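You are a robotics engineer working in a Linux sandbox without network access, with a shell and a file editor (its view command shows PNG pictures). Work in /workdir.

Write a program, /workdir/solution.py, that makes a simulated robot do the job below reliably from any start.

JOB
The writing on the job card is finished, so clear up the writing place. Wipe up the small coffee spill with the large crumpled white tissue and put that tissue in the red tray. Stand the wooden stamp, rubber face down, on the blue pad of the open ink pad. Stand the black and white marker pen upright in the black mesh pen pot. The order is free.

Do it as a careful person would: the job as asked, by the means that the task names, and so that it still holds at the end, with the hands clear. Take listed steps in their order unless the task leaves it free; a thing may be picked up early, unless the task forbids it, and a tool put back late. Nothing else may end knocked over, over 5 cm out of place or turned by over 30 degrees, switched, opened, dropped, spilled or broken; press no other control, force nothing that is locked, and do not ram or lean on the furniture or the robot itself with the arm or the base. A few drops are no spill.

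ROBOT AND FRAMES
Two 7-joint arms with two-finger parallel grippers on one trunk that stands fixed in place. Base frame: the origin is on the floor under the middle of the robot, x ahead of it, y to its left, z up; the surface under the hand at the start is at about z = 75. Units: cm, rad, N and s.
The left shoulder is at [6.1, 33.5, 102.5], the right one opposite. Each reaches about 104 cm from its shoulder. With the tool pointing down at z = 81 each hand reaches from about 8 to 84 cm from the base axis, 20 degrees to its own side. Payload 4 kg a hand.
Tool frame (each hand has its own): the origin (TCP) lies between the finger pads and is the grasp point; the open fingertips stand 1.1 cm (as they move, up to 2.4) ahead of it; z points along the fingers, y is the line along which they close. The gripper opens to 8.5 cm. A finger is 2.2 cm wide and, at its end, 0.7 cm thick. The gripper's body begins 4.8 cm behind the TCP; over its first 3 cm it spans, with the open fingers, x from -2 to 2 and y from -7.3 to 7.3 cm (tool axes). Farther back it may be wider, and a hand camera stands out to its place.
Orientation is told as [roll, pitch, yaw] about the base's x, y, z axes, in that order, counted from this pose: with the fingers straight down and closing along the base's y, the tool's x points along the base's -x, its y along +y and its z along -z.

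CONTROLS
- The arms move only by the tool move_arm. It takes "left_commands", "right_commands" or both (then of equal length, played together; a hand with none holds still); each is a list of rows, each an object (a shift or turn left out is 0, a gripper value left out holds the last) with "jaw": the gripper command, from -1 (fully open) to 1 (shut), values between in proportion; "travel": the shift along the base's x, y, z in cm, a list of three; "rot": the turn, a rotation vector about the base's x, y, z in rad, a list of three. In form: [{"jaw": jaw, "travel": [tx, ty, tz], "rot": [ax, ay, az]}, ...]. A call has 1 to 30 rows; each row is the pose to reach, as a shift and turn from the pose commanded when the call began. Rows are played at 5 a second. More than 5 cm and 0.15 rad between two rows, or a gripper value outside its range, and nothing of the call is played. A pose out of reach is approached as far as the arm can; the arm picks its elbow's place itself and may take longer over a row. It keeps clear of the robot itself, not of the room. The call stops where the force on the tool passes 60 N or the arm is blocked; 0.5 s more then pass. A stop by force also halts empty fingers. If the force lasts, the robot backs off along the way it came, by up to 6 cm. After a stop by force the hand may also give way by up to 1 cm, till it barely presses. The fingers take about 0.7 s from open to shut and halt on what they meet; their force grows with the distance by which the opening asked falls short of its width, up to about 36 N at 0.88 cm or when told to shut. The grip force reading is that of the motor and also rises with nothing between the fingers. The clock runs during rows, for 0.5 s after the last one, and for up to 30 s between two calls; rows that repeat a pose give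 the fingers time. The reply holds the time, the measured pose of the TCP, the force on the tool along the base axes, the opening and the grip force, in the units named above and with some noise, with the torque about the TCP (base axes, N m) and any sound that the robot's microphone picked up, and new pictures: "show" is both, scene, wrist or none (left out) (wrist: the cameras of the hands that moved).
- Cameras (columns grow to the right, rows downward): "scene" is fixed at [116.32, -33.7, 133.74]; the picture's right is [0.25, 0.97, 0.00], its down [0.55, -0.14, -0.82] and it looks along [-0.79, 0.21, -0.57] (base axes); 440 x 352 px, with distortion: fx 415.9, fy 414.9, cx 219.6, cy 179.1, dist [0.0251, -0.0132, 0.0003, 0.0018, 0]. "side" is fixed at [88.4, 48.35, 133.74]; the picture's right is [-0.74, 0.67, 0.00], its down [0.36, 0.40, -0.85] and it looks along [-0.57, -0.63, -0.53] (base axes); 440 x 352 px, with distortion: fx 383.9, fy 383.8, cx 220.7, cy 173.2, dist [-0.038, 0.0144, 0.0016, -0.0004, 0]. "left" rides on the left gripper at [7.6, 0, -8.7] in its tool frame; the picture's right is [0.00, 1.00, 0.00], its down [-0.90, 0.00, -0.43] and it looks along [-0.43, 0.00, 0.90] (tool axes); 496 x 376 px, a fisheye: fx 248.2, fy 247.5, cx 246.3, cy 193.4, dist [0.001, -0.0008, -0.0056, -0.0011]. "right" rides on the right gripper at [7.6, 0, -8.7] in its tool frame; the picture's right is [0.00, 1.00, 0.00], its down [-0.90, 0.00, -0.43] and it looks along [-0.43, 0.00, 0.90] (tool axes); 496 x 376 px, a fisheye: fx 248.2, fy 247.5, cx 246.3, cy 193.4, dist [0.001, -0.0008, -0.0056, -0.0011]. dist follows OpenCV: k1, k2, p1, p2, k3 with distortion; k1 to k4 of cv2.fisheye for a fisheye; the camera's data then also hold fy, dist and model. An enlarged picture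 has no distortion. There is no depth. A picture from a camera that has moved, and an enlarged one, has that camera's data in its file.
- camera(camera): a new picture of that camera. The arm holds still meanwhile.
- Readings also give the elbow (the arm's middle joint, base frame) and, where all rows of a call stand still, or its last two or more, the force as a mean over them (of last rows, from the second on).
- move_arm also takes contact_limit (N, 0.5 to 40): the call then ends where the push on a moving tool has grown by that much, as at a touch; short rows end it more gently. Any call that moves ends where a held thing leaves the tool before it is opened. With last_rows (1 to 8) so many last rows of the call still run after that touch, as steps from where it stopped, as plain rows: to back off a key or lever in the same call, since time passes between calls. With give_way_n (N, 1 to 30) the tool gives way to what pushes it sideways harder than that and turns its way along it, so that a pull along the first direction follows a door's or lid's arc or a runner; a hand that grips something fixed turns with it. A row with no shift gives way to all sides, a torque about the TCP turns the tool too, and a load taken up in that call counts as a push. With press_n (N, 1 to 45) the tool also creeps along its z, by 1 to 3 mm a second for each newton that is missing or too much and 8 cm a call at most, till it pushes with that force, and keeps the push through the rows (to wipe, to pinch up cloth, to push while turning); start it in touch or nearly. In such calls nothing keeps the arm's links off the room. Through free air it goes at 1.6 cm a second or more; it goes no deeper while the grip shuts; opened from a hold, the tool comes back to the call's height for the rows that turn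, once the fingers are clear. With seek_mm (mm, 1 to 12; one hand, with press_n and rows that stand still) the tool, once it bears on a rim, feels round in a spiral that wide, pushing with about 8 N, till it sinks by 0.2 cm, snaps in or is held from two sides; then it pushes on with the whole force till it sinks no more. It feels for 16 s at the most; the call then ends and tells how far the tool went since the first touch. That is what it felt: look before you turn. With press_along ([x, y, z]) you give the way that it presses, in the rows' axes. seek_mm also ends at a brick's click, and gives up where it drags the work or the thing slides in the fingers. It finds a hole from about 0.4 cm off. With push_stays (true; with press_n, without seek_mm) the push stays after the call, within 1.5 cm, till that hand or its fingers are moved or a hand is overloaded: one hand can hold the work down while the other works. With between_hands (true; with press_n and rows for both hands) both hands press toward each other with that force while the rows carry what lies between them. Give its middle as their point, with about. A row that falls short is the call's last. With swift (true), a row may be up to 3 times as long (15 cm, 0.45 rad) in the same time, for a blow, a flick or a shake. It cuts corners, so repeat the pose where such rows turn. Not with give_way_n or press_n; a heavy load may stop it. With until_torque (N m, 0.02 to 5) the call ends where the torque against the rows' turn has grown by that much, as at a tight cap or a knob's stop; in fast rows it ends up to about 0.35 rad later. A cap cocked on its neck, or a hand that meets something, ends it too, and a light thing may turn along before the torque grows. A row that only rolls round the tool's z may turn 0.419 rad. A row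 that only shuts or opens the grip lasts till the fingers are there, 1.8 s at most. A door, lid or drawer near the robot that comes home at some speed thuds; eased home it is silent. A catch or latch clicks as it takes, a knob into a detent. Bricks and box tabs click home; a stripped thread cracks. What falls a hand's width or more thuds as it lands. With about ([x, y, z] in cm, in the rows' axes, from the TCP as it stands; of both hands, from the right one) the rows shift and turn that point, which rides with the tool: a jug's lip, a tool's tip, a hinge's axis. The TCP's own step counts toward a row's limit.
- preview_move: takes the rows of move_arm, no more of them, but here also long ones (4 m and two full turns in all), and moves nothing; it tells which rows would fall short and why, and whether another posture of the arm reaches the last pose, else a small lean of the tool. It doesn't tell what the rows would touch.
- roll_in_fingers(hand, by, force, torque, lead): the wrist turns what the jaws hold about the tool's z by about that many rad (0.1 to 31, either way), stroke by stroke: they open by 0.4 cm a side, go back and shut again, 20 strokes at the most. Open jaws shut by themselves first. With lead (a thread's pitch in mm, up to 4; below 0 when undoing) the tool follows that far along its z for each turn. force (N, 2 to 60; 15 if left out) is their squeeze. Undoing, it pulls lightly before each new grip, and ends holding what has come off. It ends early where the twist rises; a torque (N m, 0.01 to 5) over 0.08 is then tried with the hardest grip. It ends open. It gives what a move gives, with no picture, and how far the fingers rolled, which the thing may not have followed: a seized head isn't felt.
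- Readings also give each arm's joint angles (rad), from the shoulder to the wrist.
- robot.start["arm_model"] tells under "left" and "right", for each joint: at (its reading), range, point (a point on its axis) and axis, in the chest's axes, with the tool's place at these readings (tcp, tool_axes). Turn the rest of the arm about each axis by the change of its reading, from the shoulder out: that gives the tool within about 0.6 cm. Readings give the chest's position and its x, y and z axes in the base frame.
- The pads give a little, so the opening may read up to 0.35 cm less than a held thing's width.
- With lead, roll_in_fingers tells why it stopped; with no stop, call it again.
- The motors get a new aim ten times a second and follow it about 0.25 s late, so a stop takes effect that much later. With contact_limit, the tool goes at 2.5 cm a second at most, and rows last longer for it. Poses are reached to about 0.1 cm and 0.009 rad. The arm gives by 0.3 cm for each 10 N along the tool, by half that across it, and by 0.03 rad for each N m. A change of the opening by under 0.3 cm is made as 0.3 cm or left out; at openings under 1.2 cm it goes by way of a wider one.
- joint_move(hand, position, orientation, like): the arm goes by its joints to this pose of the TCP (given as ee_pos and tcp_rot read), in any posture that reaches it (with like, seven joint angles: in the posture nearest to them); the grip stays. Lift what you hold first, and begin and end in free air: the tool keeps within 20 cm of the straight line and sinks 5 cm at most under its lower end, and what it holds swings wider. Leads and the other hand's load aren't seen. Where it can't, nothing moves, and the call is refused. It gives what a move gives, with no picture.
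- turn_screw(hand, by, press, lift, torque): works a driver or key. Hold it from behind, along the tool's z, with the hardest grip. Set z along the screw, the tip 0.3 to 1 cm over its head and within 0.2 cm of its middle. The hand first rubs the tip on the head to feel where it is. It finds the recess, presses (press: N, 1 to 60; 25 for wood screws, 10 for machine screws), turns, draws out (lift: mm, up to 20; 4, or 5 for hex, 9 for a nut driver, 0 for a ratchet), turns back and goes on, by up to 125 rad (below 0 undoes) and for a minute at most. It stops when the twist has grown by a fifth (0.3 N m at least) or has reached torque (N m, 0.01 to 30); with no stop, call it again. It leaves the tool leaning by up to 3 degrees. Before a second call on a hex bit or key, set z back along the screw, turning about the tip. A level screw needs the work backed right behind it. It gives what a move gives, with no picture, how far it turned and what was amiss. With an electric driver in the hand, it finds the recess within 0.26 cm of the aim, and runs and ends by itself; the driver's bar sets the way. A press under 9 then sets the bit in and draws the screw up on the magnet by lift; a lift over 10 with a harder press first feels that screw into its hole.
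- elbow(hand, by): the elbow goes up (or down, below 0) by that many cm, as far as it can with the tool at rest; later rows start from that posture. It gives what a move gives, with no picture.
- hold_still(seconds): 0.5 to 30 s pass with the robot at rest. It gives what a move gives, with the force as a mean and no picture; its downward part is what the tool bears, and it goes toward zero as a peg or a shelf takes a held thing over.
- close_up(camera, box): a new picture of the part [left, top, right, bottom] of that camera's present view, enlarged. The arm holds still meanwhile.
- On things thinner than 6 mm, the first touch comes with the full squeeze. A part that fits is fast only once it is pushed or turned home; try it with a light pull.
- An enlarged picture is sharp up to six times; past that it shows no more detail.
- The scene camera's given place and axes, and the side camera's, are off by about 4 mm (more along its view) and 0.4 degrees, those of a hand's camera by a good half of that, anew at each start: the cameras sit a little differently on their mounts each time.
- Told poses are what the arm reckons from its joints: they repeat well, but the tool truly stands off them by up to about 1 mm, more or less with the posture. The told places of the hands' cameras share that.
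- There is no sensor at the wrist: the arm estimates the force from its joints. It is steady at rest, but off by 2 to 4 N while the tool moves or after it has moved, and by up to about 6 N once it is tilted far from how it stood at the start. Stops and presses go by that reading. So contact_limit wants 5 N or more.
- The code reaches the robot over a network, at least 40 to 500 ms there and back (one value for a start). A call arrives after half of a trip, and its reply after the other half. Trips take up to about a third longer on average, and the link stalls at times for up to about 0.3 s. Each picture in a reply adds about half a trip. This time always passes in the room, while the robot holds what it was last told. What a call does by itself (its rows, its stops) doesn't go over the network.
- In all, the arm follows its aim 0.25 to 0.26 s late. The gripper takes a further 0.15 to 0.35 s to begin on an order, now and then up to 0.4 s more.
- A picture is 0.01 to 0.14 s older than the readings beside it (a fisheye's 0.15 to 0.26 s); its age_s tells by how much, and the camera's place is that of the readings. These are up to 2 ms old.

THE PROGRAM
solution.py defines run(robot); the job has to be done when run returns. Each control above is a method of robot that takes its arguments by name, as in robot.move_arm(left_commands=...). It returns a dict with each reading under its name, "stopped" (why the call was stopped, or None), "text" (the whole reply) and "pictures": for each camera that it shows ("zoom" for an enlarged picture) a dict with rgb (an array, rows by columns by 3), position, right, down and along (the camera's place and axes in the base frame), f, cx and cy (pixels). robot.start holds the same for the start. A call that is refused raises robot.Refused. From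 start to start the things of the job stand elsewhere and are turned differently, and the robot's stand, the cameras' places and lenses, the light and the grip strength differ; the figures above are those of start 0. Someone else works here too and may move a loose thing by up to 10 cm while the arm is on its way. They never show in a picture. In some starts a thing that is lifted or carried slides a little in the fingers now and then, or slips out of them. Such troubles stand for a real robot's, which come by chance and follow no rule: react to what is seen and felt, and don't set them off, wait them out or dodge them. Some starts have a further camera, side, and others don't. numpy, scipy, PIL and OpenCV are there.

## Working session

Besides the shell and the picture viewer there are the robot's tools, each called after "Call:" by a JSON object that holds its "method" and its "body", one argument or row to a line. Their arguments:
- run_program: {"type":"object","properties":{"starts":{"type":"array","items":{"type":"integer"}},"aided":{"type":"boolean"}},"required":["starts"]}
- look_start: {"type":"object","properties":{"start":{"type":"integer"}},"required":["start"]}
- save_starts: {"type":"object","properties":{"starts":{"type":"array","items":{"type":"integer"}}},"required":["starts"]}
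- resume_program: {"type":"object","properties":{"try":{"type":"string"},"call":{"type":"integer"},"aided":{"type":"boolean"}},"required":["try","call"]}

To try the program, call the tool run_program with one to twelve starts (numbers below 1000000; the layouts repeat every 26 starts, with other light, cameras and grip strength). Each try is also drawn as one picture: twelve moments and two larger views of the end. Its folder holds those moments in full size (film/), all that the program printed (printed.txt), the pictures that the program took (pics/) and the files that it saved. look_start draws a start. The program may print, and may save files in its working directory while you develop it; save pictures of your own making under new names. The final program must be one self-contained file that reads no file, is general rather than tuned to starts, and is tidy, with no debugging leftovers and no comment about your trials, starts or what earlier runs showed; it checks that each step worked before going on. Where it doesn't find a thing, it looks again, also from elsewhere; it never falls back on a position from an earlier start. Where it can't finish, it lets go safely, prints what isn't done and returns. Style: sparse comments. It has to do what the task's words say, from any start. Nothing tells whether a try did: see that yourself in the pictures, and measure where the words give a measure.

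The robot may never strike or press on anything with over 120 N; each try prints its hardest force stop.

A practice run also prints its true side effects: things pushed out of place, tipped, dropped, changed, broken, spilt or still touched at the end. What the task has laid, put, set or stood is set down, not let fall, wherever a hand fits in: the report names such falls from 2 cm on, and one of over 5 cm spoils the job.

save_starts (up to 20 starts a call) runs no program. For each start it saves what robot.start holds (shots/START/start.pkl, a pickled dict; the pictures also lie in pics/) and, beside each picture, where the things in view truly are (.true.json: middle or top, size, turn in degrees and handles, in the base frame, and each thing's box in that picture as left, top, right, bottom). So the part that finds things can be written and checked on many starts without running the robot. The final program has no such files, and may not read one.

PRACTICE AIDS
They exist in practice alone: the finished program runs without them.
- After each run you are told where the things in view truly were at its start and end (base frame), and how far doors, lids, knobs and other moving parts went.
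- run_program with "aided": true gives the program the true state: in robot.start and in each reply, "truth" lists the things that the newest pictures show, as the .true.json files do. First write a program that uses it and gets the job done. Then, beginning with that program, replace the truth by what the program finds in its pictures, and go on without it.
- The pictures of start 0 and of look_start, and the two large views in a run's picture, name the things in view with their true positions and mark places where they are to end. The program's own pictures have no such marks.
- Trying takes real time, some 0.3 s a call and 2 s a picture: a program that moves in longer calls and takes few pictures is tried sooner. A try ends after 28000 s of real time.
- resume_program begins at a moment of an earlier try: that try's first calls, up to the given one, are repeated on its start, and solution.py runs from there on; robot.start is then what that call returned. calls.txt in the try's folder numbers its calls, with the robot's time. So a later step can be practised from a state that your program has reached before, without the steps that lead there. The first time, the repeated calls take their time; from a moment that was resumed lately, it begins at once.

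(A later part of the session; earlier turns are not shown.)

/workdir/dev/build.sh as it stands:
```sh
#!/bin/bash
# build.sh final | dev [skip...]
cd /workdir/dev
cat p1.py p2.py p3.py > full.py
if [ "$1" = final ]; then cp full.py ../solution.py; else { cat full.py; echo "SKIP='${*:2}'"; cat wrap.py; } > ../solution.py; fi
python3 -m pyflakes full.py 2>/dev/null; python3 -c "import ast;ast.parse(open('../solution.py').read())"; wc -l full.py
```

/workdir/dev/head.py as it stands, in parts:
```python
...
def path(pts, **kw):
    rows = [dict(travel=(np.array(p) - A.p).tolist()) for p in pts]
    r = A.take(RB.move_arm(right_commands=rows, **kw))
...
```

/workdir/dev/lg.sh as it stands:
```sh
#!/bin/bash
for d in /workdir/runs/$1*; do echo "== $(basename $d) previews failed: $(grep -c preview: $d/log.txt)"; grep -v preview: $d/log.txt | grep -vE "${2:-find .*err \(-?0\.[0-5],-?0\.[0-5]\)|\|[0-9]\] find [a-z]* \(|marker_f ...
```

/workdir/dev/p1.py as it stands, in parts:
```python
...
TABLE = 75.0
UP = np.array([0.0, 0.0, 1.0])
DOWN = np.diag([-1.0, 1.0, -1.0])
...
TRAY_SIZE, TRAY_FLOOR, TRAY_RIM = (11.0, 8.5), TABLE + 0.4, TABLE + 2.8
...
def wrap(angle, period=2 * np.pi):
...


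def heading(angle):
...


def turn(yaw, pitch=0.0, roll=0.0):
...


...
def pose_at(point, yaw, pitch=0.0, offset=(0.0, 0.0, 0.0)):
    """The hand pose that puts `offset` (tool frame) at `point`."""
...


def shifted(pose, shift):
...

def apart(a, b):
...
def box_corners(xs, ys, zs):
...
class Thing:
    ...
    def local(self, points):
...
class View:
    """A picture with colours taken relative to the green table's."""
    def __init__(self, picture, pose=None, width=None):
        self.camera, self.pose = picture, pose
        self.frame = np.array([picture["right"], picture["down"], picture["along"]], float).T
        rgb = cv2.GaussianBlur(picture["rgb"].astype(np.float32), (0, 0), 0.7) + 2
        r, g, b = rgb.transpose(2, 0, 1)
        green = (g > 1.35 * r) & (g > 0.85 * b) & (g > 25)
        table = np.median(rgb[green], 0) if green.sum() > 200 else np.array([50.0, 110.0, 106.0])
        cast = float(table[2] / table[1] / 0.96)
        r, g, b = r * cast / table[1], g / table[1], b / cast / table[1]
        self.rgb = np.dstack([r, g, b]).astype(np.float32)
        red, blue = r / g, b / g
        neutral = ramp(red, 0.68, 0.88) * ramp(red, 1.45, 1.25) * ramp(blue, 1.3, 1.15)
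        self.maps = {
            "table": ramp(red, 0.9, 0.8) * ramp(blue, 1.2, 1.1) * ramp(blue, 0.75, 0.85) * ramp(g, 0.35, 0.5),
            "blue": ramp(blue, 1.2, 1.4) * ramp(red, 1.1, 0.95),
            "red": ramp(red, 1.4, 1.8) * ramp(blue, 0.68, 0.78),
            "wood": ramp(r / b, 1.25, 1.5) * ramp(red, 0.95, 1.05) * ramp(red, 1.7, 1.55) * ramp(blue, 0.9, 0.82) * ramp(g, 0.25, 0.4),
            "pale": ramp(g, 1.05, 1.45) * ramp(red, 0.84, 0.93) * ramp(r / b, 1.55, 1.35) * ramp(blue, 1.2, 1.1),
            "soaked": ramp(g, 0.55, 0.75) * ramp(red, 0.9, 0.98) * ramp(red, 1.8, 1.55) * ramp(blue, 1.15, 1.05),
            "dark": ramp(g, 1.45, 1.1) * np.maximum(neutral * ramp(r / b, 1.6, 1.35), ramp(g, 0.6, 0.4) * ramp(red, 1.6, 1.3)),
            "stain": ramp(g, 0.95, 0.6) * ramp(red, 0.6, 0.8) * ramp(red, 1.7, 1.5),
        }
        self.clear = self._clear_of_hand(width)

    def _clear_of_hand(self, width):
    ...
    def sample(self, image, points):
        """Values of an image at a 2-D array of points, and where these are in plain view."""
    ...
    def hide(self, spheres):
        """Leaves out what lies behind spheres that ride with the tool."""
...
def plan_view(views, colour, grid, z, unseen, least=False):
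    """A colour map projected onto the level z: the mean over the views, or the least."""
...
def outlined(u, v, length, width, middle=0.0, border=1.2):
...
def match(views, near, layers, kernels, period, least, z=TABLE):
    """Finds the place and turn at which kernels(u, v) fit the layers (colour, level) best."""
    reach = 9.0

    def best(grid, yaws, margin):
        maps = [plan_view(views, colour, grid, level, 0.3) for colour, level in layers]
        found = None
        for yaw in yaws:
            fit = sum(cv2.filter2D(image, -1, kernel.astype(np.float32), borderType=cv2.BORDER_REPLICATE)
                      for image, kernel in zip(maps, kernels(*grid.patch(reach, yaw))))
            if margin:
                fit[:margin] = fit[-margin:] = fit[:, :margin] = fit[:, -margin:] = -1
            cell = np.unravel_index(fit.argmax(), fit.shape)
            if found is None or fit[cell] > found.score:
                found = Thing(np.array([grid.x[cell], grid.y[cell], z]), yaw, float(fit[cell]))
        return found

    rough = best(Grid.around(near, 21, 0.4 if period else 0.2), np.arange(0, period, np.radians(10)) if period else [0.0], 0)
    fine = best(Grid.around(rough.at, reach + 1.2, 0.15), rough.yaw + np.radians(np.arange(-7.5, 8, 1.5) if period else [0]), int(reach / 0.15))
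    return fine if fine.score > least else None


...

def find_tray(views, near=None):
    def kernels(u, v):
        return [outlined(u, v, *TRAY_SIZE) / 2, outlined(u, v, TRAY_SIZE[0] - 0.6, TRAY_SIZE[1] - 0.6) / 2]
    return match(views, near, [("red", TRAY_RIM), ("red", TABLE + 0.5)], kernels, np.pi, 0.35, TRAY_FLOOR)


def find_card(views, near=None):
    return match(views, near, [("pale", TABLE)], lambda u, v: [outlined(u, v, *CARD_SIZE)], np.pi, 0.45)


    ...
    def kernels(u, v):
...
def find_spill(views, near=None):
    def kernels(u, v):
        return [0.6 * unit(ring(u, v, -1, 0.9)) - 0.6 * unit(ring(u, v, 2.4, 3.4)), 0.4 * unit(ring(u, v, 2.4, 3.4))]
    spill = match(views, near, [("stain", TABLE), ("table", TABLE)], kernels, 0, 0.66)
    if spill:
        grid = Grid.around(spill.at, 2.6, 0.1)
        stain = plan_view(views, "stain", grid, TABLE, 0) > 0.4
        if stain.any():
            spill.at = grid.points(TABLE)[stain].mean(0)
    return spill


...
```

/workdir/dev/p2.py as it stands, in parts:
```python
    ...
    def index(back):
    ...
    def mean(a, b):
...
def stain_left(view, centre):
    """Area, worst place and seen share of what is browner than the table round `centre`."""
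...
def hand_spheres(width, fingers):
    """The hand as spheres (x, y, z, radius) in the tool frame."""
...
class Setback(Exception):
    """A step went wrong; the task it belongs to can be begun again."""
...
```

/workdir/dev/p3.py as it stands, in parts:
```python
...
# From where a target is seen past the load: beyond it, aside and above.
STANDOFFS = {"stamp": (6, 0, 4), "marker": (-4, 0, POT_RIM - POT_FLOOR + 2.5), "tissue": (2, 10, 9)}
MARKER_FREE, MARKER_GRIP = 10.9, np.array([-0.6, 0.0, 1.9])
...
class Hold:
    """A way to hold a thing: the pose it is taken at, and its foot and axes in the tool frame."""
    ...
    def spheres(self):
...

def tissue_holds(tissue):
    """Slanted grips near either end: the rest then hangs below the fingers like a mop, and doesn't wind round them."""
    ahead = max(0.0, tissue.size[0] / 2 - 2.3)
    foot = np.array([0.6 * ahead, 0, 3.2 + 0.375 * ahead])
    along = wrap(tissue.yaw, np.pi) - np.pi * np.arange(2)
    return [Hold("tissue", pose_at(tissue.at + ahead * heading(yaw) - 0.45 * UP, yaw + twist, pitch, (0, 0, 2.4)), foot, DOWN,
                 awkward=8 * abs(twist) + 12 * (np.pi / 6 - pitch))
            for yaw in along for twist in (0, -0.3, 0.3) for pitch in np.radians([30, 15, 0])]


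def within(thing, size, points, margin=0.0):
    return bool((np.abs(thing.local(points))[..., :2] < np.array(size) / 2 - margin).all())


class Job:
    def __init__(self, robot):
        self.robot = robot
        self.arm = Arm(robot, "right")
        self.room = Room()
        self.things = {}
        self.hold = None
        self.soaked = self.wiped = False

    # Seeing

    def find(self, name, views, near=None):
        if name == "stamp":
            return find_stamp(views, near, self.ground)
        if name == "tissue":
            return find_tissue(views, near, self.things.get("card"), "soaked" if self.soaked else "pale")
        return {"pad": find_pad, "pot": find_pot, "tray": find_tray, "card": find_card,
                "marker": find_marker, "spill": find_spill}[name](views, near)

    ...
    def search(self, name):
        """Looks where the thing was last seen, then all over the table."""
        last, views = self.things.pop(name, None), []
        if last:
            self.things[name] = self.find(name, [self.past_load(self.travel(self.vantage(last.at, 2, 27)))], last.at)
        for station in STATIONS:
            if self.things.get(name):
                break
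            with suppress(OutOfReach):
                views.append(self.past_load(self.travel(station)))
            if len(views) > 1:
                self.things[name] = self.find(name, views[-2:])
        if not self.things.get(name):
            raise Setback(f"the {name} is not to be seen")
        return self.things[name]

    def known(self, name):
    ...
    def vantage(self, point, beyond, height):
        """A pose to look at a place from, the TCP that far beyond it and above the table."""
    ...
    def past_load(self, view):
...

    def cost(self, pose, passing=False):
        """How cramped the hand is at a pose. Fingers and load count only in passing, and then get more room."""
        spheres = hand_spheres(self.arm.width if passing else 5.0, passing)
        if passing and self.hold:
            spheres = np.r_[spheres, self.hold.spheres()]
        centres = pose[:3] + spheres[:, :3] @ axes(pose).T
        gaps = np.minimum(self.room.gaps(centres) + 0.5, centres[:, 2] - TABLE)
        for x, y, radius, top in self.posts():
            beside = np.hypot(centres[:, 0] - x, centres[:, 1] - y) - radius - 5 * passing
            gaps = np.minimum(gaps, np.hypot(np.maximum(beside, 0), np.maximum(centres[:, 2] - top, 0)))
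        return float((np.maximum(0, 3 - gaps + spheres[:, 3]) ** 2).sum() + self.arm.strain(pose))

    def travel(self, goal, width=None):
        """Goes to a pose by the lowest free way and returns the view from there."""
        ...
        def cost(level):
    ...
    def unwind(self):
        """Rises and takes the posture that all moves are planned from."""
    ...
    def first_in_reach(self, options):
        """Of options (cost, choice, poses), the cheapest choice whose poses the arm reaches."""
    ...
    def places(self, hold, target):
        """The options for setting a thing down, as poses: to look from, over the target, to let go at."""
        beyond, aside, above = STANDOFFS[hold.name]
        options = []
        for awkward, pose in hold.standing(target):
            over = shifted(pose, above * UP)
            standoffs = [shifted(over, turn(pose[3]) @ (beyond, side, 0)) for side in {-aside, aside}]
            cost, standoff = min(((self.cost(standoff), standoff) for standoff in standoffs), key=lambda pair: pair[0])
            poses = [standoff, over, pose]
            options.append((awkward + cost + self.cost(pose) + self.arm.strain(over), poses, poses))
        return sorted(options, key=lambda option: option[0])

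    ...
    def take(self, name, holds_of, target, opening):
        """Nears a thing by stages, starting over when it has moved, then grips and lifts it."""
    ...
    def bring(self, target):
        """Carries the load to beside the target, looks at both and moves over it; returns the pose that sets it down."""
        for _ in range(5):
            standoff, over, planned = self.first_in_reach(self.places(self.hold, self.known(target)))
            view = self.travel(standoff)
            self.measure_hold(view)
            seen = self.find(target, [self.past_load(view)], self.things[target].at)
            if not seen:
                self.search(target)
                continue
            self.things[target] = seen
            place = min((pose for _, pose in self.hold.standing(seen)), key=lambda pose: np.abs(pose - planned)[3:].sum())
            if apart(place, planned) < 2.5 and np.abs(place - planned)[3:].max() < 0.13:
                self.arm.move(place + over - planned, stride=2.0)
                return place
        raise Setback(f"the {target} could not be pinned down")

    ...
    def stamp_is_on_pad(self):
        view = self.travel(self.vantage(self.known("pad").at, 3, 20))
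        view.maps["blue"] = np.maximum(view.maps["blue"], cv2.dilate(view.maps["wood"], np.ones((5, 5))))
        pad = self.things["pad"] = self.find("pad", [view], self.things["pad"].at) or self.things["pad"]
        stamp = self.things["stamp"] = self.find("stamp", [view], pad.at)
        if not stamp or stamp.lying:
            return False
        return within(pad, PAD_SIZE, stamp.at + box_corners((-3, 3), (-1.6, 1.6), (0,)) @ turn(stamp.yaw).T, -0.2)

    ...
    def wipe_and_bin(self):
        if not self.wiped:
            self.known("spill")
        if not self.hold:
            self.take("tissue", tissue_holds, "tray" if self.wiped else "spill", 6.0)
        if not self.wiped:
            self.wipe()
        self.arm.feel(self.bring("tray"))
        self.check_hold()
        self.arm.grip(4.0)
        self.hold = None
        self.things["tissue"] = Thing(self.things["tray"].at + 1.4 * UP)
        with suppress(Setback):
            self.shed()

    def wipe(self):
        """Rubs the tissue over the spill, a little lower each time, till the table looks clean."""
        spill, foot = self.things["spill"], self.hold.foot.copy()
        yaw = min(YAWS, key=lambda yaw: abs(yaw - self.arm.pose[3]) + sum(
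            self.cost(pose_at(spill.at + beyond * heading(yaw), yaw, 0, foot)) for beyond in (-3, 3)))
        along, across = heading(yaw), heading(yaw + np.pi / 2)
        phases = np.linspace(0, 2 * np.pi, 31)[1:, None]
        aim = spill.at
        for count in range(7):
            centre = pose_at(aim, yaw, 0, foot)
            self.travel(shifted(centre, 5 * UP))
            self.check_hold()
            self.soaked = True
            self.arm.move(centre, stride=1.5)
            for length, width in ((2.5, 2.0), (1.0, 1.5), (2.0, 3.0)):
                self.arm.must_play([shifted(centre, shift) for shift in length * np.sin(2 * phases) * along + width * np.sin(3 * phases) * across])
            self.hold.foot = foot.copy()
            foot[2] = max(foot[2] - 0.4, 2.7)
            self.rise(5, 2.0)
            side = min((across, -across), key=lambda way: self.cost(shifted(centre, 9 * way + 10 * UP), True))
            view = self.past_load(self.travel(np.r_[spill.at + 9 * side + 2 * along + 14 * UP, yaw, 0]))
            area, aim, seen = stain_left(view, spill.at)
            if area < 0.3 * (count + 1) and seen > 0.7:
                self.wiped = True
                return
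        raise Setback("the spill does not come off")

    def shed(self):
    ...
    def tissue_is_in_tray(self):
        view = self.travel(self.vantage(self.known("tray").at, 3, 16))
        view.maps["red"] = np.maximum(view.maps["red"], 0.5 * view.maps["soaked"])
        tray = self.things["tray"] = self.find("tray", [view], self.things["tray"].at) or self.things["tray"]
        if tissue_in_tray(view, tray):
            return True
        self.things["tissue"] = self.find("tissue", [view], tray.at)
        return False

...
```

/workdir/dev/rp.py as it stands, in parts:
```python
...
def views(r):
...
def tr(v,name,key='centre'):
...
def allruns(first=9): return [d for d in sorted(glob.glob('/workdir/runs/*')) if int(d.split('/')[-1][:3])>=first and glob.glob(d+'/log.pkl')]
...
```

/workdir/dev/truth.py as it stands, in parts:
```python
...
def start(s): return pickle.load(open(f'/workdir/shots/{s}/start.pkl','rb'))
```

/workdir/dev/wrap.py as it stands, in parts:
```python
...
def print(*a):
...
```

View /workdir/dev/v.png

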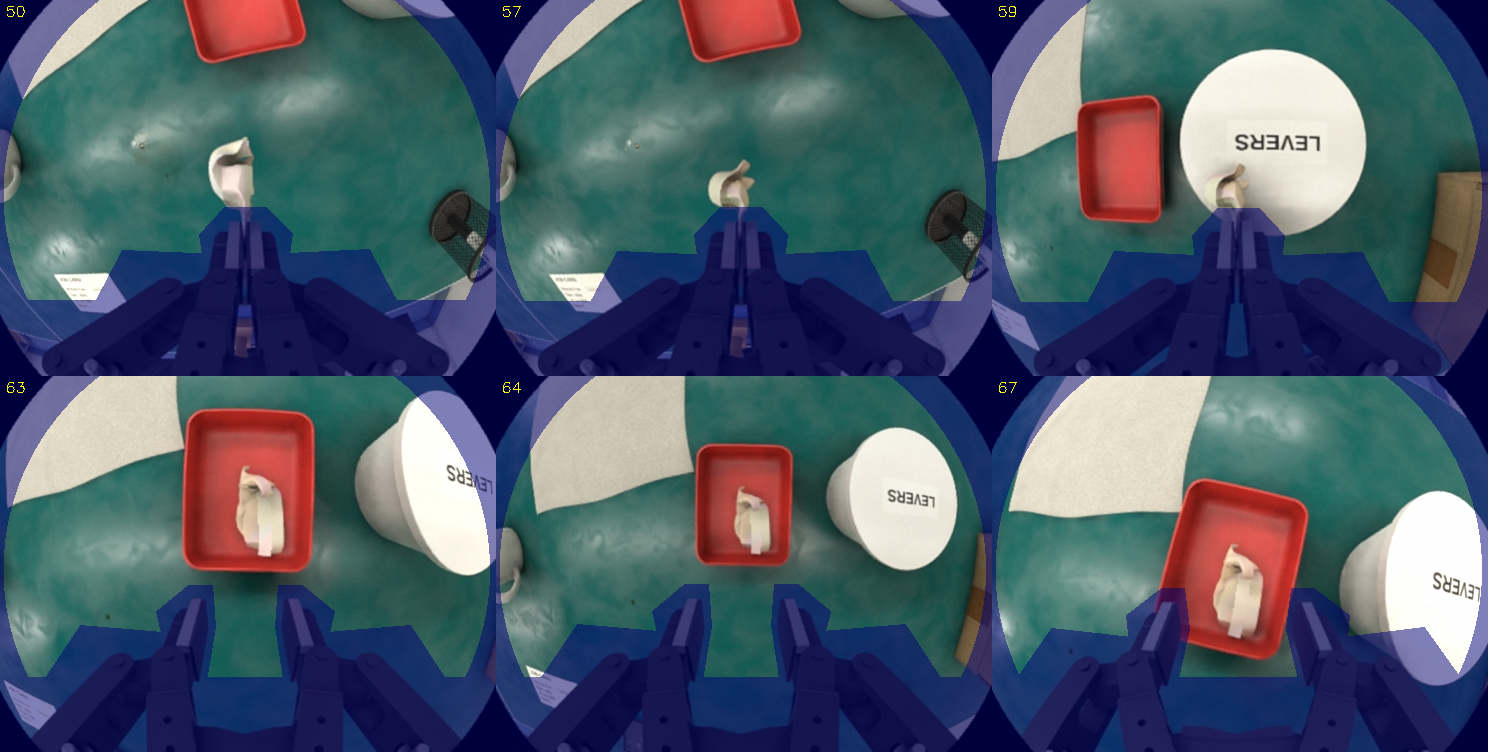

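```bash
cd /workdir/dev; cat > ed.py <<'E'
def sub(f,a,b):
    s=open(f).read(); assert s.count(a)==1,(f,a,s.count(a)); open(f,'w').write(s.replace(a,b))
def cut(f,a,b,new):
    s=open(f).read(); i=s.index(a); j=s.index(b,i); open(f,'w').write(s[:i]+new+s[j:])
E
cat > t4.py <<'E'
from rp import *
import sys
name=sys.argv[1]; tn,key={'tray':('red reject tray','centre'),'pad':('ink pad','top'),'pot':('pen pot','centre')}[name]
fn={'tray':find_tray,'pad':find_pad,'pot':find_pot}[name]; E=[]
for d in allruns():
    for v in views(d):
        t=tr(v,tn,key)
        if not t or (d.endswith('023_start9') and v.n>70) or (d.endswith('014_start3') and v.n>50): continue
        c=np.array(t[key])
        if np.linalg.norm(c-v.camera['position'])>42: continue
        h=v.log['hold']
        if h: v.hide(Hold(**h).spheres())
        vis=v.sample(v.maps['red'],(c+box_corners((-4,0,4),(-4,0,4),(0,)))[None])[1].mean()
        if vis<0.6: continue
        r=fn([v],c+[3,2,0])
        if not r: print(d[-12:],v.n,'none vis',round(vis,2)); continue
        e=apart(r.at,c); a=abs(wrap(np.degrees(r.yaw)-t['yaw'],180)) if name!='pot' else 0; E.append((e,a,r.score))
        if e>0.8 or a>8: print(d[-12:],v.n,'err %.1f %.0f s%.2f vis %.2f'%(e,a,r.score,vis))
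print(len(E),np.percentile(E,[5,50,95],axis=0).round(2).T)
E
python3 - <<'E'
from ed import *
sub('p1.py','''        self.clear = self._clear_of_hand(width)
''','''        self.maps["tray"] = np.maximum(self.maps["red"], ndimage.binary_fill_holes(self.maps["red"] > 0.5))
        self.clear = self._clear_of_hand(width)
''')
sub('p1.py','''    """Finds the place and turn at which kernels(u, v) fit the layers (colour, level) best."""''','''    """Finds the place and turn at which kernels(u, v) fit the layers (a colour and the levels it shows at) best."""''')
sub('p1.py','''maps = [plan_view(views, colour, grid, level, 0.3) for colour, level in layers]''','''maps = [np.min([plan_view(views, colour, grid, level, 0.45) for level in levels], 0) for colour, *levels in layers]''')
cut('p1.py','def find_tray','def find_card','''def find_tray(views, near=None):
    return match(views, near, [("tray", TRAY_RIM, TABLE)], lambda u, v: [outlined(u, v, *TRAY_SIZE)], np.pi, 0.6, TRAY_FLOOR)


''')
E
python3 t4.py tray; python3 t4.py pad | tail -12; python3 t1.py tray pad pot marker spill | tail -20
```

```text
s/012_start7 15 err 1.0 4 s0.67 vis 1.00
s/014_start3 45 err 0.8 0 s0.61 vis 0.78
s/020_start9 72 none vis 0.67
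15 [[0.16 0.55 0.86]
 [0.   0.5  3.8 ]
 [0.61 0.81 0.92]]
s/010_start9 20 none vis 1.0
s/012_start2 21 none vis 1.0
s/012_start2 36 none vis 1.0
/012_start24 21 none vis 1.0
/012_start24 34 none vis 0.78
/012_start24 49 none vis 1.0
s/012_start7 9 none vis 0.67
s/020_start9 21 none vis 1.0
s/023_start9 21 none vis 1.0
23 [[0.06 0.25 0.43]
 [0.   0.5  1.5 ]
 [0.6  0.89 0.93]]
tray 0.15s 0:0.1,-0.2,-2(0.76) 1:0.6,-0.5,-1(0.74) 2:0.2,-0.1,-0(0.91) 3:0.4,0.1,2(0.76) 4:0.4,-0.5,2(0.77) 5:0.0,0.3,1(0.87) 6:0.5,0.2,0(0.84) 7:0.0,-0.0,0(0.76) 8:0.1,-0.1,0(0.85) 9:None 10:0.5,-0.1,1(0.78) 11:-0.0,-0.0,-2(0.83) 12:0.1,0.2,0(0.78) 13:0.4,-0.4,-1(0.82) 14:-0.3,-0.1,-0(0.86) 15:-0.1,-0.0,-2(0.70) 16:0.0,-0.1,2(0.77) 17:-0.2,-0.1,-2(0.75) 18:0.1,0.3,-2(0.76) 19:0.6,-0.5,-1(0.80) 20:0.6,-0.1,-8(0.68) 21:0.1,-0.1,0(0.79) 22:-0.2,-0.5,0(0.76) 23:-0.3,-0.3,-0(0.76) 24:0.3,0.5,1(0.69) 25:-0.3,0.1,-0(0.79) 26:0.2,0.0,2(0.81) 27:0.3,-0.5,0(0.73) 28:-0.1,0.0,-0(0.89) 29:0.0,-0.3,3(0.73) 30:0.1,-0.4,-1(0.81) 31:0.0,0.1,1(0.86) 32:-0.1,0.1,0(0.82) 33:0.5,-0.0,0(0.79) 34:-0.2,0.1,0(0.82) 35:13.3,-13.0,0(0.86) 36:0.3,-0.4,1(0.77) 37:0.5,-1.5,-0(0.76) 38:-0.0,0.0,0(0.82) 39:0.1,-0.1,-1(0.84)
pad 0.14s 0:-0.3,0.1,-2(0.83) 1:0.1,-0.4,0(0.92) 2:-0.1,0.3,0(0.86) 3:0.0,0.2,-0(0.92) 4:0.1,-0.1,0(0.90) 5:-0.0,0.1,0(0.92) 6:0.2,0.3,0(0.87) 7:-0.3,0.0,0(0.90) 8:0.1,0.0,0(0.93) 9:0.1,-0.0,0(0.90) 10:0.1,-0.1,0(0.91) 11:-0.2,-0.2,1(0.89) 12:0.1,0.2,-0(0.91) 13:-0.2,-0.0,-0(0.93) 14:-0.4,0.1,-1(0.90) 15:0.3,0.1,0(0.74) 16:-0.2,-0.2,-0(0.93) 17:-0.2,-0.1,-0(0.93) 18:0.0,-0.0,0(0.87) 19:0.0,-0.1,-0(0.85) 20:0.1,-0.3,0(0.91) 21:-0.1,-0.2,1(0.91) 22:-0.3,-0.1,0(0.83) 23:-0.1,-0.3,0(0.85) 24:-0.6,-0.3,-0(0.91) 25:-0.1,0.1,-0(0.93) 26:-0.2,-0.0,0(0.93) 27:-0.1,0.1,2(0.84) 28:0.1,0.1,0(0.93) 29:0.3,0.2,-2(0.86) 30:-0.2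,-0.2,0(0.91) 31:-0.2,0.1,0(0.92) 32:-0.2,-0.0,0(0.83) 33:-0.0,0.0,0(0.86) 34:-0.2,0.0,0(0.92) 35:-0.2,-0.0,0(0.89) 36:0.2,0.0,0(0.88) 37:-0.0,-0.2,1(0.92) 38:0.0,0.3,-0(0.85) 39:-0.2,-0.0,-0(0.88)
pot 0.17s 0:-0.0,0.2,0(0.54) 1:-0.0,-0.1,0(0.59) 2:0.0,1.0,0(0.40) 3:0.3,0.1,0(0.36) 4:0.1,-0.0,0(0.43) 5:-0.2,0.5,0(0.41) 6:0.2,0.1,0(0.43) 7:-0.2,0.1,0(0.37) 8:0.3,-0.2,0(0.53) 9:0.0,-0.5,0(0.33) 10:-0.0,0.3,0(0.49) 11:-0.3,0.4,0(0.34) 12:0.1,0.1,0(0.42) 13:-0.5,0.0,0(0.31) 14:-0.3,-0.3,0(0.46) 15:-0.1,-0.2,0(0.47) 16:-0.4,0.1,0(0.44) 17:-0.3,-0.1,0(0.52) 18:-0.1,-0.1,0(0.50) 19:0.1,0.0,0(0.51) 20:0.3,-0.1,0(0.54) 21:-0.2,-0.2,0(0.49) 22:-0.2,0.1,0(0.53) 23:-0.0,0.1,0(0.56) 24:None 25:-0.8,0.5,0(0.32) 26:-0.0,0.0,0(0.38) 27:-0.4,0.3,0(0.54) 28:-0.6,1.1,0(0.38) 29:-0.0,-0.1,0(0.54) 30:0.3,-0.2,0(0.45) 31:-0.0,0.1,0(0.40) 32:None 33:0.1,0.5,0(0.32) 34:0.2,0.0,0(0.47) 35:-0.2,-0.7,0(0.45) 36:-0.0,-0.2,0(0.54) 37:-0.0,0.1,0(0.45) 38:-0.3,0.1,0(0.44) 39:-0.9,0.8,0(0.33)
marker 0.49s 0:-0.6,-0.2,0(0.64) 1:-0.1,-0.2,0(0.71) 2:0.2,0.1,0(0.72) 3:-0.3,-0.2,0(0.70) 4:-0.2,0.0,0(0.73) 5:-0.3,-0.1,0(0.75) 6:0.1,-0.0,0(0.83) 7:-0.3,0.0,0(0.69) 8:-0.1,-0.1,0(0.73) 9:-0.3,-0.0,0(0.76) 10:-0.1,-0.0,0(0.74) 11:-0.5,-0.4,-2(0.79) 12:-0.3,-0.3,2(0.75) 13:-0.4,0.0,0(0.77) 14:-0.5,0.4,-2(0.74) 15:-0.1,-0.0,0(0.78) 16:-0.6,-0.3,-2(0.72) 17:-0.4,0.1,0(0.73) 18:-0.4,0.0,0(0.75) 19:0.2,0.0,0(0.67) 20:-0.2,0.0,0(0.76) 21:-0.2,-0.1,0(0.72) 22:-0.4,-0.4,0(0.77) 23:-0.5,-0.3,0(0.74) 24:-0.7,-0.4,0(0.82) 25:-0.2,-0.2,0(0.74) 26:-0.4,-0.2,0(0.76) 27:-0.2,-0.2,0(0.76) 28:-0.1,0.2,0(0.73) 29:-0.0,-0.2,-2(0.77) 30:-0.4,-0.2,0(0.71) 31:-0.4,0.2,0(0.75) 32:-0.3,-0.0,-3(0.79) 33:-0.3,0.2,-2(0.71) 34:-0.5,-0.1,0(0.70) 35:-0.4,-0.2,0(0.72) 36:0.0,-0.3,0(0.78) 37:-0.4,-0.0,0(0.80) 38:-0.2,0.1,0(0.77) 39:-0.3,-0.1,0(0.76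)
spill 0.17s 0:1.7,-1.1,0(0.90) 1:1.9,-1.3,0(1.00) 2:2.3,-0.4,0(0.98) 3:-7.0,-50.7,0(0.66) 4:2.1,-0.9,0(1.00) 5:1.9,-0.7,0(0.99) 6:2.2,-0.7,0(1.00) 7:1.8,-0.8,0(0.93) 8:2.4,-0.8,0(1.00) 9:2.1,-0.9,0(0.98) 10:2.0,-0.9,0(0.99) 11:1.7,-1.1,0(0.97) 12:None 13:1.9,-0.9,0(1.00) 14:1.9,-0.6,0(1.00) 15:2.1,-0.8,0(0.98) 16:1.8,-1.0,0(1.00) 17:1.8,-1.0,0(0.70) 18:1.7,-1.0,0(0.94) 19:2.3,-1.0,0(0.90) 20:2.0,-1.1,0(0.88) 21:2.0,-1.0,0(0.91) 22:1.7,-1.0,0(1.00) 23:1.6,-1.4,0(0.93) 24:1.9,-0.6,0(0.90) 25:1.8,-0.9,0(0.94) 26:None 27:1.9,-0.6,0(0.99) 28:1.8,-0.6,0(0.98) 29:1.9,-1.1,0(1.00) 30:1.9,-1.1,0(0.97) 31:1.9,-0.6,0(0.99) 32:1.7,-0.7,0(0.98) 33:None 34:2.0,-0.6,0(1.00) 35:1.7,-0.9,0(0.82) 36:2.2,-0.8,0(1.00) 37:2.0,-1.1,0(0.99) 38:1.7,-0.2,0(0.85) 39:1.6,-0.8,0(0.94)
```

```bash
cd /workdir/dev; python3 - <<'E'
from ed import *
sub('p1.py','kernels, 0, 0.66)','kernels, 0, 0.72)')
sub('p3.py','''        view.maps["red"] = np.maximum(view.maps["red"], 0.5 * view.maps["soaked"])
''','')
# cost with explicit load
cut('p3.py','    def cost(self','        centres = pose[:3]','''    def cost(self, pose, passing=False, load=None):
        """How cramped the hand is at a pose. Fingers and load count only in passing, and then get more room."""
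        spheres, load = hand_spheres(self.arm.width if passing else 5.0, passing), load or self.hold
        if passing and load:
            spheres = np.r_[spheres, load.spheres()]
''')
sub('p3.py','''            cost, standoff = min(((self.cost(standoff), standoff) for standoff in standoffs), key=lambda pair: pair[0])
''','''            cost, standoff = min(((self.cost(way, aside > 0, hold), way) for way in standoffs), key=lambda pair: pair[0])
''')
sub('p3.py','"tissue": (2, 10, 9)}','"tissue": (2, 10, 11)}')
cut('p3.py','def tissue_holds','class Job','''def within(thing, size, points, margin=0.0):
    return (np.abs(thing.local(points))[..., :2] < np.array(size) / 2 - margin).all(-1)


def tissue_holds(tissue, tray):
    """Slanted grips near either end: the rest then hangs below the fingers like a mop, and doesn't wind round them."""
    ahead = max(0.0, tissue.size[0] / 2 - 2.3)
    foot = np.array([0.6 * ahead, 0, 3.2 + 0.375 * ahead])
    holds = []
    for yaw in wrap(tissue.yaw, np.pi) - np.pi * np.arange(2):
        for twist in (0, -0.3, 0.3):
            tips = tissue.at + ahead * heading(yaw) - 0.45 * UP
            sweep = tips + box_corners((-2, 0, 2), (-3.2, 0, 3.2), (0,)) @ turn(yaw + twist).T
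            on_wall = tray is not None and within(tray, TRAY_SIZE, sweep, -0.5).any() and not within(tray, TRAY_SIZE, sweep, 0.7).all()
            if on_wall:
                tips[2] = TRAY_RIM + 0.7
            holds += [Hold("tissue", pose_at(tips, yaw + twist, pitch, (0, 0, 2.4)), foot, DOWN,
                           awkward=8 * abs(twist) + 12 * (np.pi / 6 - pitch) + 10 * on_wall) for pitch in np.radians([30, 15, 0])]
    return holds


''')
sub('p3.py','@ turn(stamp.yaw).T, -0.2)','@ turn(stamp.yaw).T, -0.2).all()')
sub('p3.py','''        if not self.wiped:
            self.known("spill")
        if not self.hold:
            self.take("tissue", tissue_holds, "tray" if self.wiped else "spill", 6.0)
''','''        if not self.soaked:
            self.search("spill")
        if not self.hold:
            self.take("tissue", lambda tissue: tissue_holds(tissue, self.things.get("tray")), "tray" if self.wiped else "spill", 5.0)
''')
sub('p3.py','''            side = min((across, -across), key=lambda way: self.cost(shifted(centre, 9 * way + 10 * UP), True))
            view = self.past_load(self.travel(np.r_[spill.at + 9 * side + 2 * along + 14 * UP, yaw, 0]))
            area, aim, seen = stain_left(view, spill.at)
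            if area < 0.3 * (count + 1) and seen > 0.7:
                self.wiped = True
                return
        raise Setback("the spill does not come off")
''','''            aim = self.find_stain(yaw, 0.1 + 0.2 * count ** 1.5)
            if aim is None:
                self.wiped = True
                return
        raise Setback("the spill does not come off")

    def find_stain(self, yaw, allowed):
        """Where coffee is left, if anywhere. Glare can hide a drop, so it looks from two sides."""
        spill = self.things["spill"]
        for side in (-9, 9):
            poses = [np.r_[spill.at + turn(yaw) @ (2, side, height), yaw, 0] for height in (14, 18, 22)]
            view = self.travel(min(poses, key=lambda pose: pose[2] + self.cost(pose, True)))
            area, worst, seen = stain_left(self.past_load(view), spill.at)
            if area > allowed or seen < 0.7:
                return worst
        return None
''')
sub('p3.py','''        if last:
            self.things[name] = self.find(name, [self.past_load(self.travel(self.vantage(last.at, 2, 27)))], last.at)
''','''        if last:
            with suppress(OutOfReach):
                self.things[name] = self.find(name, [self.past_load(self.travel(self.vantage(last.at, 2, 27)))], last.at)
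''')
sub('p3.py','''            standoff, over, planned = self.first_in_reach(self.places(self.hold, self.known(target)))
            view = self.travel(standoff)
''','''            try:
                standoff, over, planned = self.first_in_reach(self.places(self.hold, self.known(target)))
            except OutOfReach:
                self.unwind()
                self.search(target)
                raise Setback(f"the {target} is out of reach") from None
            view = self.travel(standoff)
''')
E
./build.sh dev; python3 - <<'E'
import sys; sys.path.insert(0,'/workdir/dev')
from rp import *
for v in views('23_9'):
    if v.n in (50,57,59,63,64):
        if v.log['hold']: v.hide(Hold(**v.log['hold']).spheres())
        print(v.n,stain_left(v,np.array([68.2,-10.1,75])))
s=pickle.load(open('/workdir/shots/35/start.pkl','rb'))
V=[View(s['pictures'][k],np.r_[s[k+'_ee_pos'],0,0],8.5) for k in('left','right')]
print(find_tray(V))
E
```

```text
1186 full.py
50 (1.0200000000000002, array([ 65. , -11.3,  75. ]), 0.8236757909704941)
57 (0.0, array([ 68.2, -10.1,  75. ]), 0.9086384642730181)
59 (0.11000000000000001, array([68.3, -8.6, 75. ]), 1.0)
63 (0.32000000000000006, array([68.2, -8.8, 75. ]), 0.7170280838961962)
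64 (0.32000000000000006, array([68.3, -8.8, 75. ]), 0.8684678279416993)
Thing(at=array([ 79.3, -22. ,  75.4]), yaw=np.float64(-0.026179938779914945), score=0.8568840622901917, size=(0.0, 0.0), lying='')
```

Call:
{"method": "run_program", "body": {
  "starts": [21,8,35],
  "aided": true
}}

```text
start 21: the program ran to its end; ended at 203 s after 69 calls; force stops 0; side effects: none; picture: runs/024_start21/film.png
truly, at the start (base frame, cm): large crumpled tissue middle [55.1, 8.1, 76.3], its own corners [[60.7, 7.7, 77.1], [57.2, 6.9, 75.4], [50.2, 9.5, 75.0], [49.9, 9.6, 77.1]], 29% lying open; reject tray top [48.8, -3.9, 75.4], turned -6.0 degrees; rubber stamp middle [30.9, -8.1, 78.9], turned 143.0 degrees; ink pad top [34.1, -29.0, 76.4], turned 19.0 degrees; marker pen middle [45.0, 16.0, 75.9], turned 90.0 degrees; pen pot top [45.4, -45.6, 75.4], turned -75.0 degrees; job card middle [45.0, 16.0, 75.0], turned -94.0 degrees; red reject tray middle [48.8, -3.9, 76.4], turned -6.0 degrees; pen pot middle [45.4, -45.6, 79.9], turned -75.0 degrees; ink pad middle [32.9, -25.6, 75.8], turned 19.0 degrees; packing carton right flap middle [62.3, -51.3, 86.3], turned to 5.0 degrees (shut -90.0, open 60.0); mug middle [69.0, 16.0, 79.7], turned -130.0 degrees; flask cup middle [74.0, 30.0, 98.2], turned 90.0 degrees; white tub lid middle [75.0, -30.0, 82.9], turned 90.0 degrees; vacuum flask middle [74.0, 30.0, 87.6], turned 90.0 degrees; packing carton back flap middle [52.5, -65.5, 86.8], turned to 4.0 degrees (shut -90.0, open 60.0)
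truly, at the end (base frame, cm): large crumpled tissue middle [48.3, -4.7, 76.0], its own corners [[50.9, -4.7, 75.4], [49.3, -4.1, 75.6], [46.9, -3.5, 75.4], [44.9, -6.8, 77.0]], 16% lying open; reject tray top [48.8, -3.9, 75.4], turned -6.0 degrees; rubber stamp middle [34.0, -28.7, 80.3], turned -161.0 degrees; ink pad top [34.1, -29.0, 76.4], turned 19.0 degrees; marker pen middle [45.5, -45.3, 82.1], turned -95.0 degrees; pen pot top [45.4, -45.6, 75.4], turned -75.0 degrees; pen pot middle [45.4, -45.6, 79.9], turned -75.0 degrees; packing carton right flap middle [62.3, -51.3, 86.3], turned to 5.0 degrees (shut -90.0, open 60.0); packing carton back flap middle [52.5, -65.5, 86.8], turned to 4.0 degrees (shut -90.0, open 60.0); ink pad middle [32.9, -25.6, 75.8], turned 19.0 degrees; packing carton middle [63.0, -65.0, 78.1], turned 93.0 degrees; packing carton front flap middle [73.7, -64.4, 86.7], turned to 6.0 degrees (shut -90.0, open 60.0); white tub lid middle [75.0, -30.0, 82.9], turned 90.0 degrees; packing carton left flap middle [63.8, -78.8, 86.3], turned to 7.0 degrees (shut -90.0, open 60.0); white parts tub middle [75.0, -30.0, 79.0], turned 90.0 degrees; clear clip base middle [59.2, 51.0, 75.6], turned -3.0 degrees
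truly, parts that move: packing carton right flap turns from -90 (shut) to 60 (open) degrees: 5 at the start, 5 to 5 on the way, 5 at the end; packing carton back flap turns from -90 (shut) to 60 (open) degrees: 4 at the start, 4 to 4 on the way, 4 at the end; packing carton front flap turns from -90 (shut) to 60 (open) degrees: 6 at the start, 6 to 6 on the way, 6 at the end; packing carton left flap turns from -90 (shut) to 60 (open) degrees: 7 at the start, 7 to 7 on the way, 7 at the end
The writing place is cleared.

start 8: the program ran to its end; ended at 181 s after 71 calls; force stops 0; side effects: none; picture: runs/024_start8/film.png
truly, at the start (base frame, cm): large crumpled tissue middle [55.1, 8.1, 76.3], its own corners [[60.7, 7.7, 77.1], [57.2, 6.9, 75.4], [50.2, 9.5, 75.0], [49.9, 9.6, 77.1]], 29% lying open; reject tray top [40.7, -19.1, 75.4], turned -146.0 degrees; rubber stamp middle [32.9, 21.0, 78.9], turned -146.0 degrees; ink pad top [37.2, 0.4, 76.4], turned 177.0 degrees; marker pen middle [45.0, 16.0, 75.9], turned 90.0 degrees; pen pot top [34.8, -34.4, 75.4], turned -152.0 degrees; job card middle [45.0, 16.0, 75.0], turned -94.0 degrees; red reject tray middle [40.7, -19.1, 76.4], turned -146.0 degrees; pen pot middle [34.8, -34.4, 79.9], turned -152.0 degrees; ink pad middle [37.0, -3.2, 75.8], turned 177.0 degrees; flask cup middle [74.0, 30.0, 98.2], turned 90.0 degrees; mug middle [69.0, 16.0, 79.7], turned -130.0 degrees; vacuum flask middle [74.0, 30.0, 87.6], turned 90.0 degrees; white tub lid middle [75.0, -30.0, 82.9], turned 90.0 degrees; packing carton right flap middle [62.3, -51.3, 86.3], turned to 5.0 degrees (shut -90.0, open 60.0)
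truly, at the end (base frame, cm): large crumpled tissue middle [40.2, -20.3, 75.9], its own corners [[41.0, -18.4, 75.5], [40.5, -20.0, 75.4], [39.4, -20.8, 75.4], [39.5, -23.9, 77.1]], 14% lying open; reject tray top [40.7, -19.1, 75.4], turned -146.0 degrees; rubber stamp middle [37.3, 0.7, 80.3], turned 178.0 degrees; ink pad top [37.2, 0.4, 76.4], turned 177.0 degrees; marker pen middle [34.9, -34.2, 82.1], turned -94.0 degrees; pen pot top [34.8, -34.4, 75.4], turned -152.0 degrees; ink pad middle [37.0, -3.2, 75.8], turned 177.0 degrees; red reject tray middle [40.7, -19.1, 76.4], turned -146.0 degrees; job card middle [45.0, 16.0, 75.0], turned -94.0 degrees; pen pot middle [34.8, -34.4, 79.9], turned -152.0 degrees; clear clip base middle [59.2, 51.0, 75.6], turned -3.0 degrees; clear clip base middle [59.0, 60.1, 75.6], turned 78.0 degrees; clear clip base middle [59.6, 48.1, 75.7], turned 179.0 degrees; clear clip base middle [61.1, 55.1, 75.7], turned -21.0 degrees; mug middle [69.0, 16.0, 79.7], turned -130.0 degrees; clear clip base middle [61.5, 52.5, 75.7], turned 175.0 degrees
truly, parts that move: packing carton right flap turns from -90 (shut) to 60 (open) degrees: 5 at the start, 5 to 5 on the way, 5 at the end; packing carton back flap turns from -90 (shut) to 60 (open) degrees: 4 at the start, 4 to 4 on the way, 4 at the end
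The writing place is cleared.

start 35: the program ran to its end; ended at 184 s after 69 calls; force stops 0; side effects: none; picture: runs/024_start35/film.png
truly, at the start (base frame, cm): large crumpled tissue middle [60.1, 3.2, 76.3], its own corners [[65.7, 2.7, 77.1], [62.2, 1.9, 75.4], [55.2, 4.5, 75.0], [54.9, 4.6, 77.1]], 29% lying open; reject tray top [78.9, -21.9, 75.4], turned 179.0 degrees; rubber stamp middle [63.1, 12.5, 78.9], turned 119.0 degrees; ink pad top [40.8, -11.7, 76.4], turned -17.0 degrees; marker pen middle [50.0, 11.0, 75.9], turned 90.0 degrees; pen pot top [50.2, -44.2, 75.4], turned -84.0 degrees; job card middle [50.0, 11.0, 75.0], turned -94.0 degrees; flask cup middle [79.0, 25.0, 98.2], turned 90.0 degrees; mug middle [74.0, 11.0, 79.7], turned -130.0 degrees; vacuum flask middle [79.0, 25.0, 87.6], turned 90.0 degrees; pen pot middle [50.2, -44.2, 79.9], turned -84.0 degrees; ink pad middle [41.9, -8.3, 75.8], turned -17.0 degrees; packing carton right flap middle [67.3, -56.3, 86.3], turned to 5.0 degrees (shut -90.0, open 60.0); clear clip base middle [64.6, 43.1, 75.7], turned 179.0 degrees; clear clip base middle [64.2, 46.0, 75.6], turned -3.0 degrees; clear clip base middle [67.5, 44.2, 75.7], turned -53.0 degrees
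truly, at the end (base frame, cm): large crumpled tissue middle [77.8, -22.3, 76.2], its own corners [[79.6, -23.1, 75.6], [77.9, -22.2, 75.4], [76.5, -22.3, 75.4], [75.1, -23.3, 78.2]], 8% lying open; reject tray top [78.9, -21.9, 75.4], turned 179.0 degrees; rubber stamp middle [41.1, -11.2, 80.3], turned 162.0 degrees; ink pad top [40.8, -11.7, 76.4], turned -17.0 degrees; marker pen middle [50.0, -43.8, 82.1], turned -94.0 degrees; pen pot top [50.2, -44.2, 75.4], turned -84.0 degrees; pen pot middle [50.2, -44.2, 79.9], turned -84.0 degrees; packing carton right flap middle [67.3, -56.3, 86.3], turned to 5.0 degrees (shut -90.0, open 60.0); packing carton back flap middle [57.5, -70.5, 86.8], turned to 4.0 degrees (shut -90.0, open 60.0); white tub lid middle [80.0, -35.0, 82.9], turned 90.0 degrees; white parts tub middle [80.0, -35.0, 79.0], turned 90.0 degrees; packing carton middle [68.0, -70.0, 78.1], turned 93.0 degrees; packing carton front flap middle [78.7, -69.4, 86.7], turned to 6.0 degrees (shut -90.0, open 60.0); ink pad middle [41.9, -8.3, 75.8], turned -17.0 degrees; red reject tray middle [78.9, -21.9, 76.4], turned 179.0 degrees; clear clip base middle [64.0, 55.1, 75.6], turned 78.0 degrees
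truly, parts that move: packing carton right flap turns from -90 (shut) to 60 (open) degrees: 5 at the start, 5 to 5 on the way, 5 at the end; packing carton back flap turns from -90 (shut) to 60 (open) degrees: 4 at the start, 4 to 4 on the way, 4 at the end; packing carton front flap turns from -90 (shut) to 60 (open) degrees: 6 at the start, 6 to 6 on the way, 6 at the end
The writing place is cleared.
```

```bash
/workdir/dev/lg.sh 024
```

```text
== 024_start21 previews failed: 0
[40|15] held stamp w 3.13 foot (36.9,-34.8,80.2) tilt 2 T [36.9, -34.5, 84.3] tilt 1 foot [80.4, 88.3]
[52|21] CHECK stamp_is_on_pad True {'centre': [34.0, -28.7, 80.3], 'tilt': 0, 'yaw': -161.0}
[75|30] held marker w 1.68 foot (45.4,-41.8,87.4) tilt 3 T [45.5, -41.7, 94.0] tilt 90 foot [87.2, 100.7]
[92|36] CHECK marker_is_in_pot True {'centre': [45.5, -45.3, 82.1], 'tilt': 90, 'yaw': -95.0}
[96|37] find spill (63.0,-4.6,75.0) y0 s1.00   
[142|51] stain 3.45 (63.5,-4.0,75.0) 1.00
[172|58] stain 0.00 (63.0,-4.6,75.0) 1.00
[175|59] stain 0.00 (63.0,-4.6,75.0) 1.00
[178|61] held tissue w 0.16 foot (46.8,-14.2,86.4) tilt 0 T [46.2, -14.3, 87.2] tilt None foot None
[192|65] in tray? True ([48.3, -4.7, 76.0], 'local', '(0.4,1.0,0.6)', 'top', 77.8)
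[194|66] in tray? True ([48.3, -4.7, 76.0], 'local', '(0.4,0.7,0.6)', 'top', 77.8)
[194|66] CHECK tissue_is_in_tray True {'centre': [48.3, -4.7, 76.0]}
[198|67] CHECK stamp_is_on_pad True {'centre': [34.0, -28.7, 80.3], 'tilt': 0, 'yaw': -161.0}
[201|68] CHECK marker_is_in_pot True {'centre': [45.5, -45.3, 82.1], 'tilt': 90, 'yaw': -95.0}
[203|69] PRINT The writing place is cleared.
== 024_start35 previews failed: 0
[35|15] held stamp w 3.17 foot (40.4,-18.2,80.2) tilt 0 T [40.7, -18.1, 84.3] tilt 3 foot [80.3, 88.3]
[46|21] CHECK stamp_is_on_pad True {'centre': [41.1, -11.2, 80.3], 'tilt': 0, 'yaw': 162.0}
[65|30] held marker w 1.69 foot (49.8,-40.7,87.1) tilt 2 T [50.1, -41.0, 93.8] tilt 92 foot [87.0, 100.6]
[65|30] find pot (49.8,-43.3,75.4) y0 s0.41   err (-0.4,0.9)
[81|36] CHECK marker_is_in_pot True {'centre': [50.0, -43.8, 82.1], 'tilt': 90, 'yaw': -94.0}
[84|37] find spill (67.7,-9.5,75.0) y0 s0.99   
[128|51] stain 1.52 (66.8,-10.2,75.0) 1.00
[156|58] stain 0.00 (67.7,-9.5,75.0) 1.00
[159|59] stain 0.00 (67.7,-9.5,75.0) 1.00
[162|61] held tissue w 0.14 foot (77.4,-12.6,86.4) tilt 15 T [76.2, -12.7, 86.8] tilt None foot None
[174|65] in tray? True ([77.8, -22.3, 76.2], 'local', '(-1.2,-0.2,0.8)', 'top', 78.9)
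[176|66] in tray? True ([77.8, -22.3, 76.2], 'local', '(-1.2,-0.8,0.8)', 'top', 78.9)
[176|66] CHECK tissue_is_in_tray True {'centre': [77.8, -22.3, 76.2]}
[180|67] CHECK stamp_is_on_pad True {'centre': [41.1, -11.2, 80.3], 'tilt': 0, 'yaw': 162.0}
[183|68] CHECK marker_is_in_pot True {'centre': [50.0, -43.8, 82.1], 'tilt': 90, 'yaw': -94.0}
[184|69] PRINT The writing place is cleared.
== 024_start8 previews failed: 0
[15|6] CHECK marker_first True {'centre': [45.0, 16.0, 75.9], 'tilt': 0, 'yaw': 90.0}
[36|15] held marker w 1.66 foot (34.8,-30.7,87.4) tilt 3 T [35.1, -30.5, 93.9] tilt 90 foot [87.1, 100.6]
[53|23] CHECK marker_is_in_pot True {'centre': [34.9, -34.2, 82.1], 'tilt': 90, 'yaw': -94.0}
[70|32] held stamp w 3.11 foot (40.0,-5.4,80.4) tilt 4 T [40.0, -5.0, 84.3] tilt 1 foot [80.4, 88.3]
[81|38] CHECK stamp_is_on_pad True {'centre': [37.3, 0.7, 80.3], 'tilt': 0, 'yaw': 178.0}
[84|39] find spill (62.7,-4.6,75.0) y0 s1.00   
[125|53] stain 2.69 (63.1,-3.1,75.0) 1.00
[153|60] stain 0.00 (62.7,-4.6,75.0) 1.00
[156|61] stain 0.00 (62.7,-4.6,75.0) 0.95
[160|63] held tissue w 0.15 foot (32.4,-13.5,86.4) tilt 0 T [31.8, -14.2, 87.0] tilt None foot None
[172|67] in tray? True ([40.2, -20.3, 75.9], 'local', '(-0.9,-0.6,0.5)', 'top', 77.4)
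[174|68] in tray? True ([40.2, -20.3, 75.9], 'local', '(-0.9,-0.9,0.5)', 'top', 77.4)
[174|68] CHECK tissue_is_in_tray True {'centre': [40.2, -20.3, 75.9]}
[176|69] CHECK marker_is_in_pot True {'centre': [34.9, -34.2, 82.1], 'tilt': 90, 'yaw': -94.0}
[180|70] CHECK stamp_is_on_pad True {'centre': [37.3, 0.7, 80.3], 'tilt': 0, 'yaw': 178.0}
[181|71] PRINT The writing place is cleared.
```

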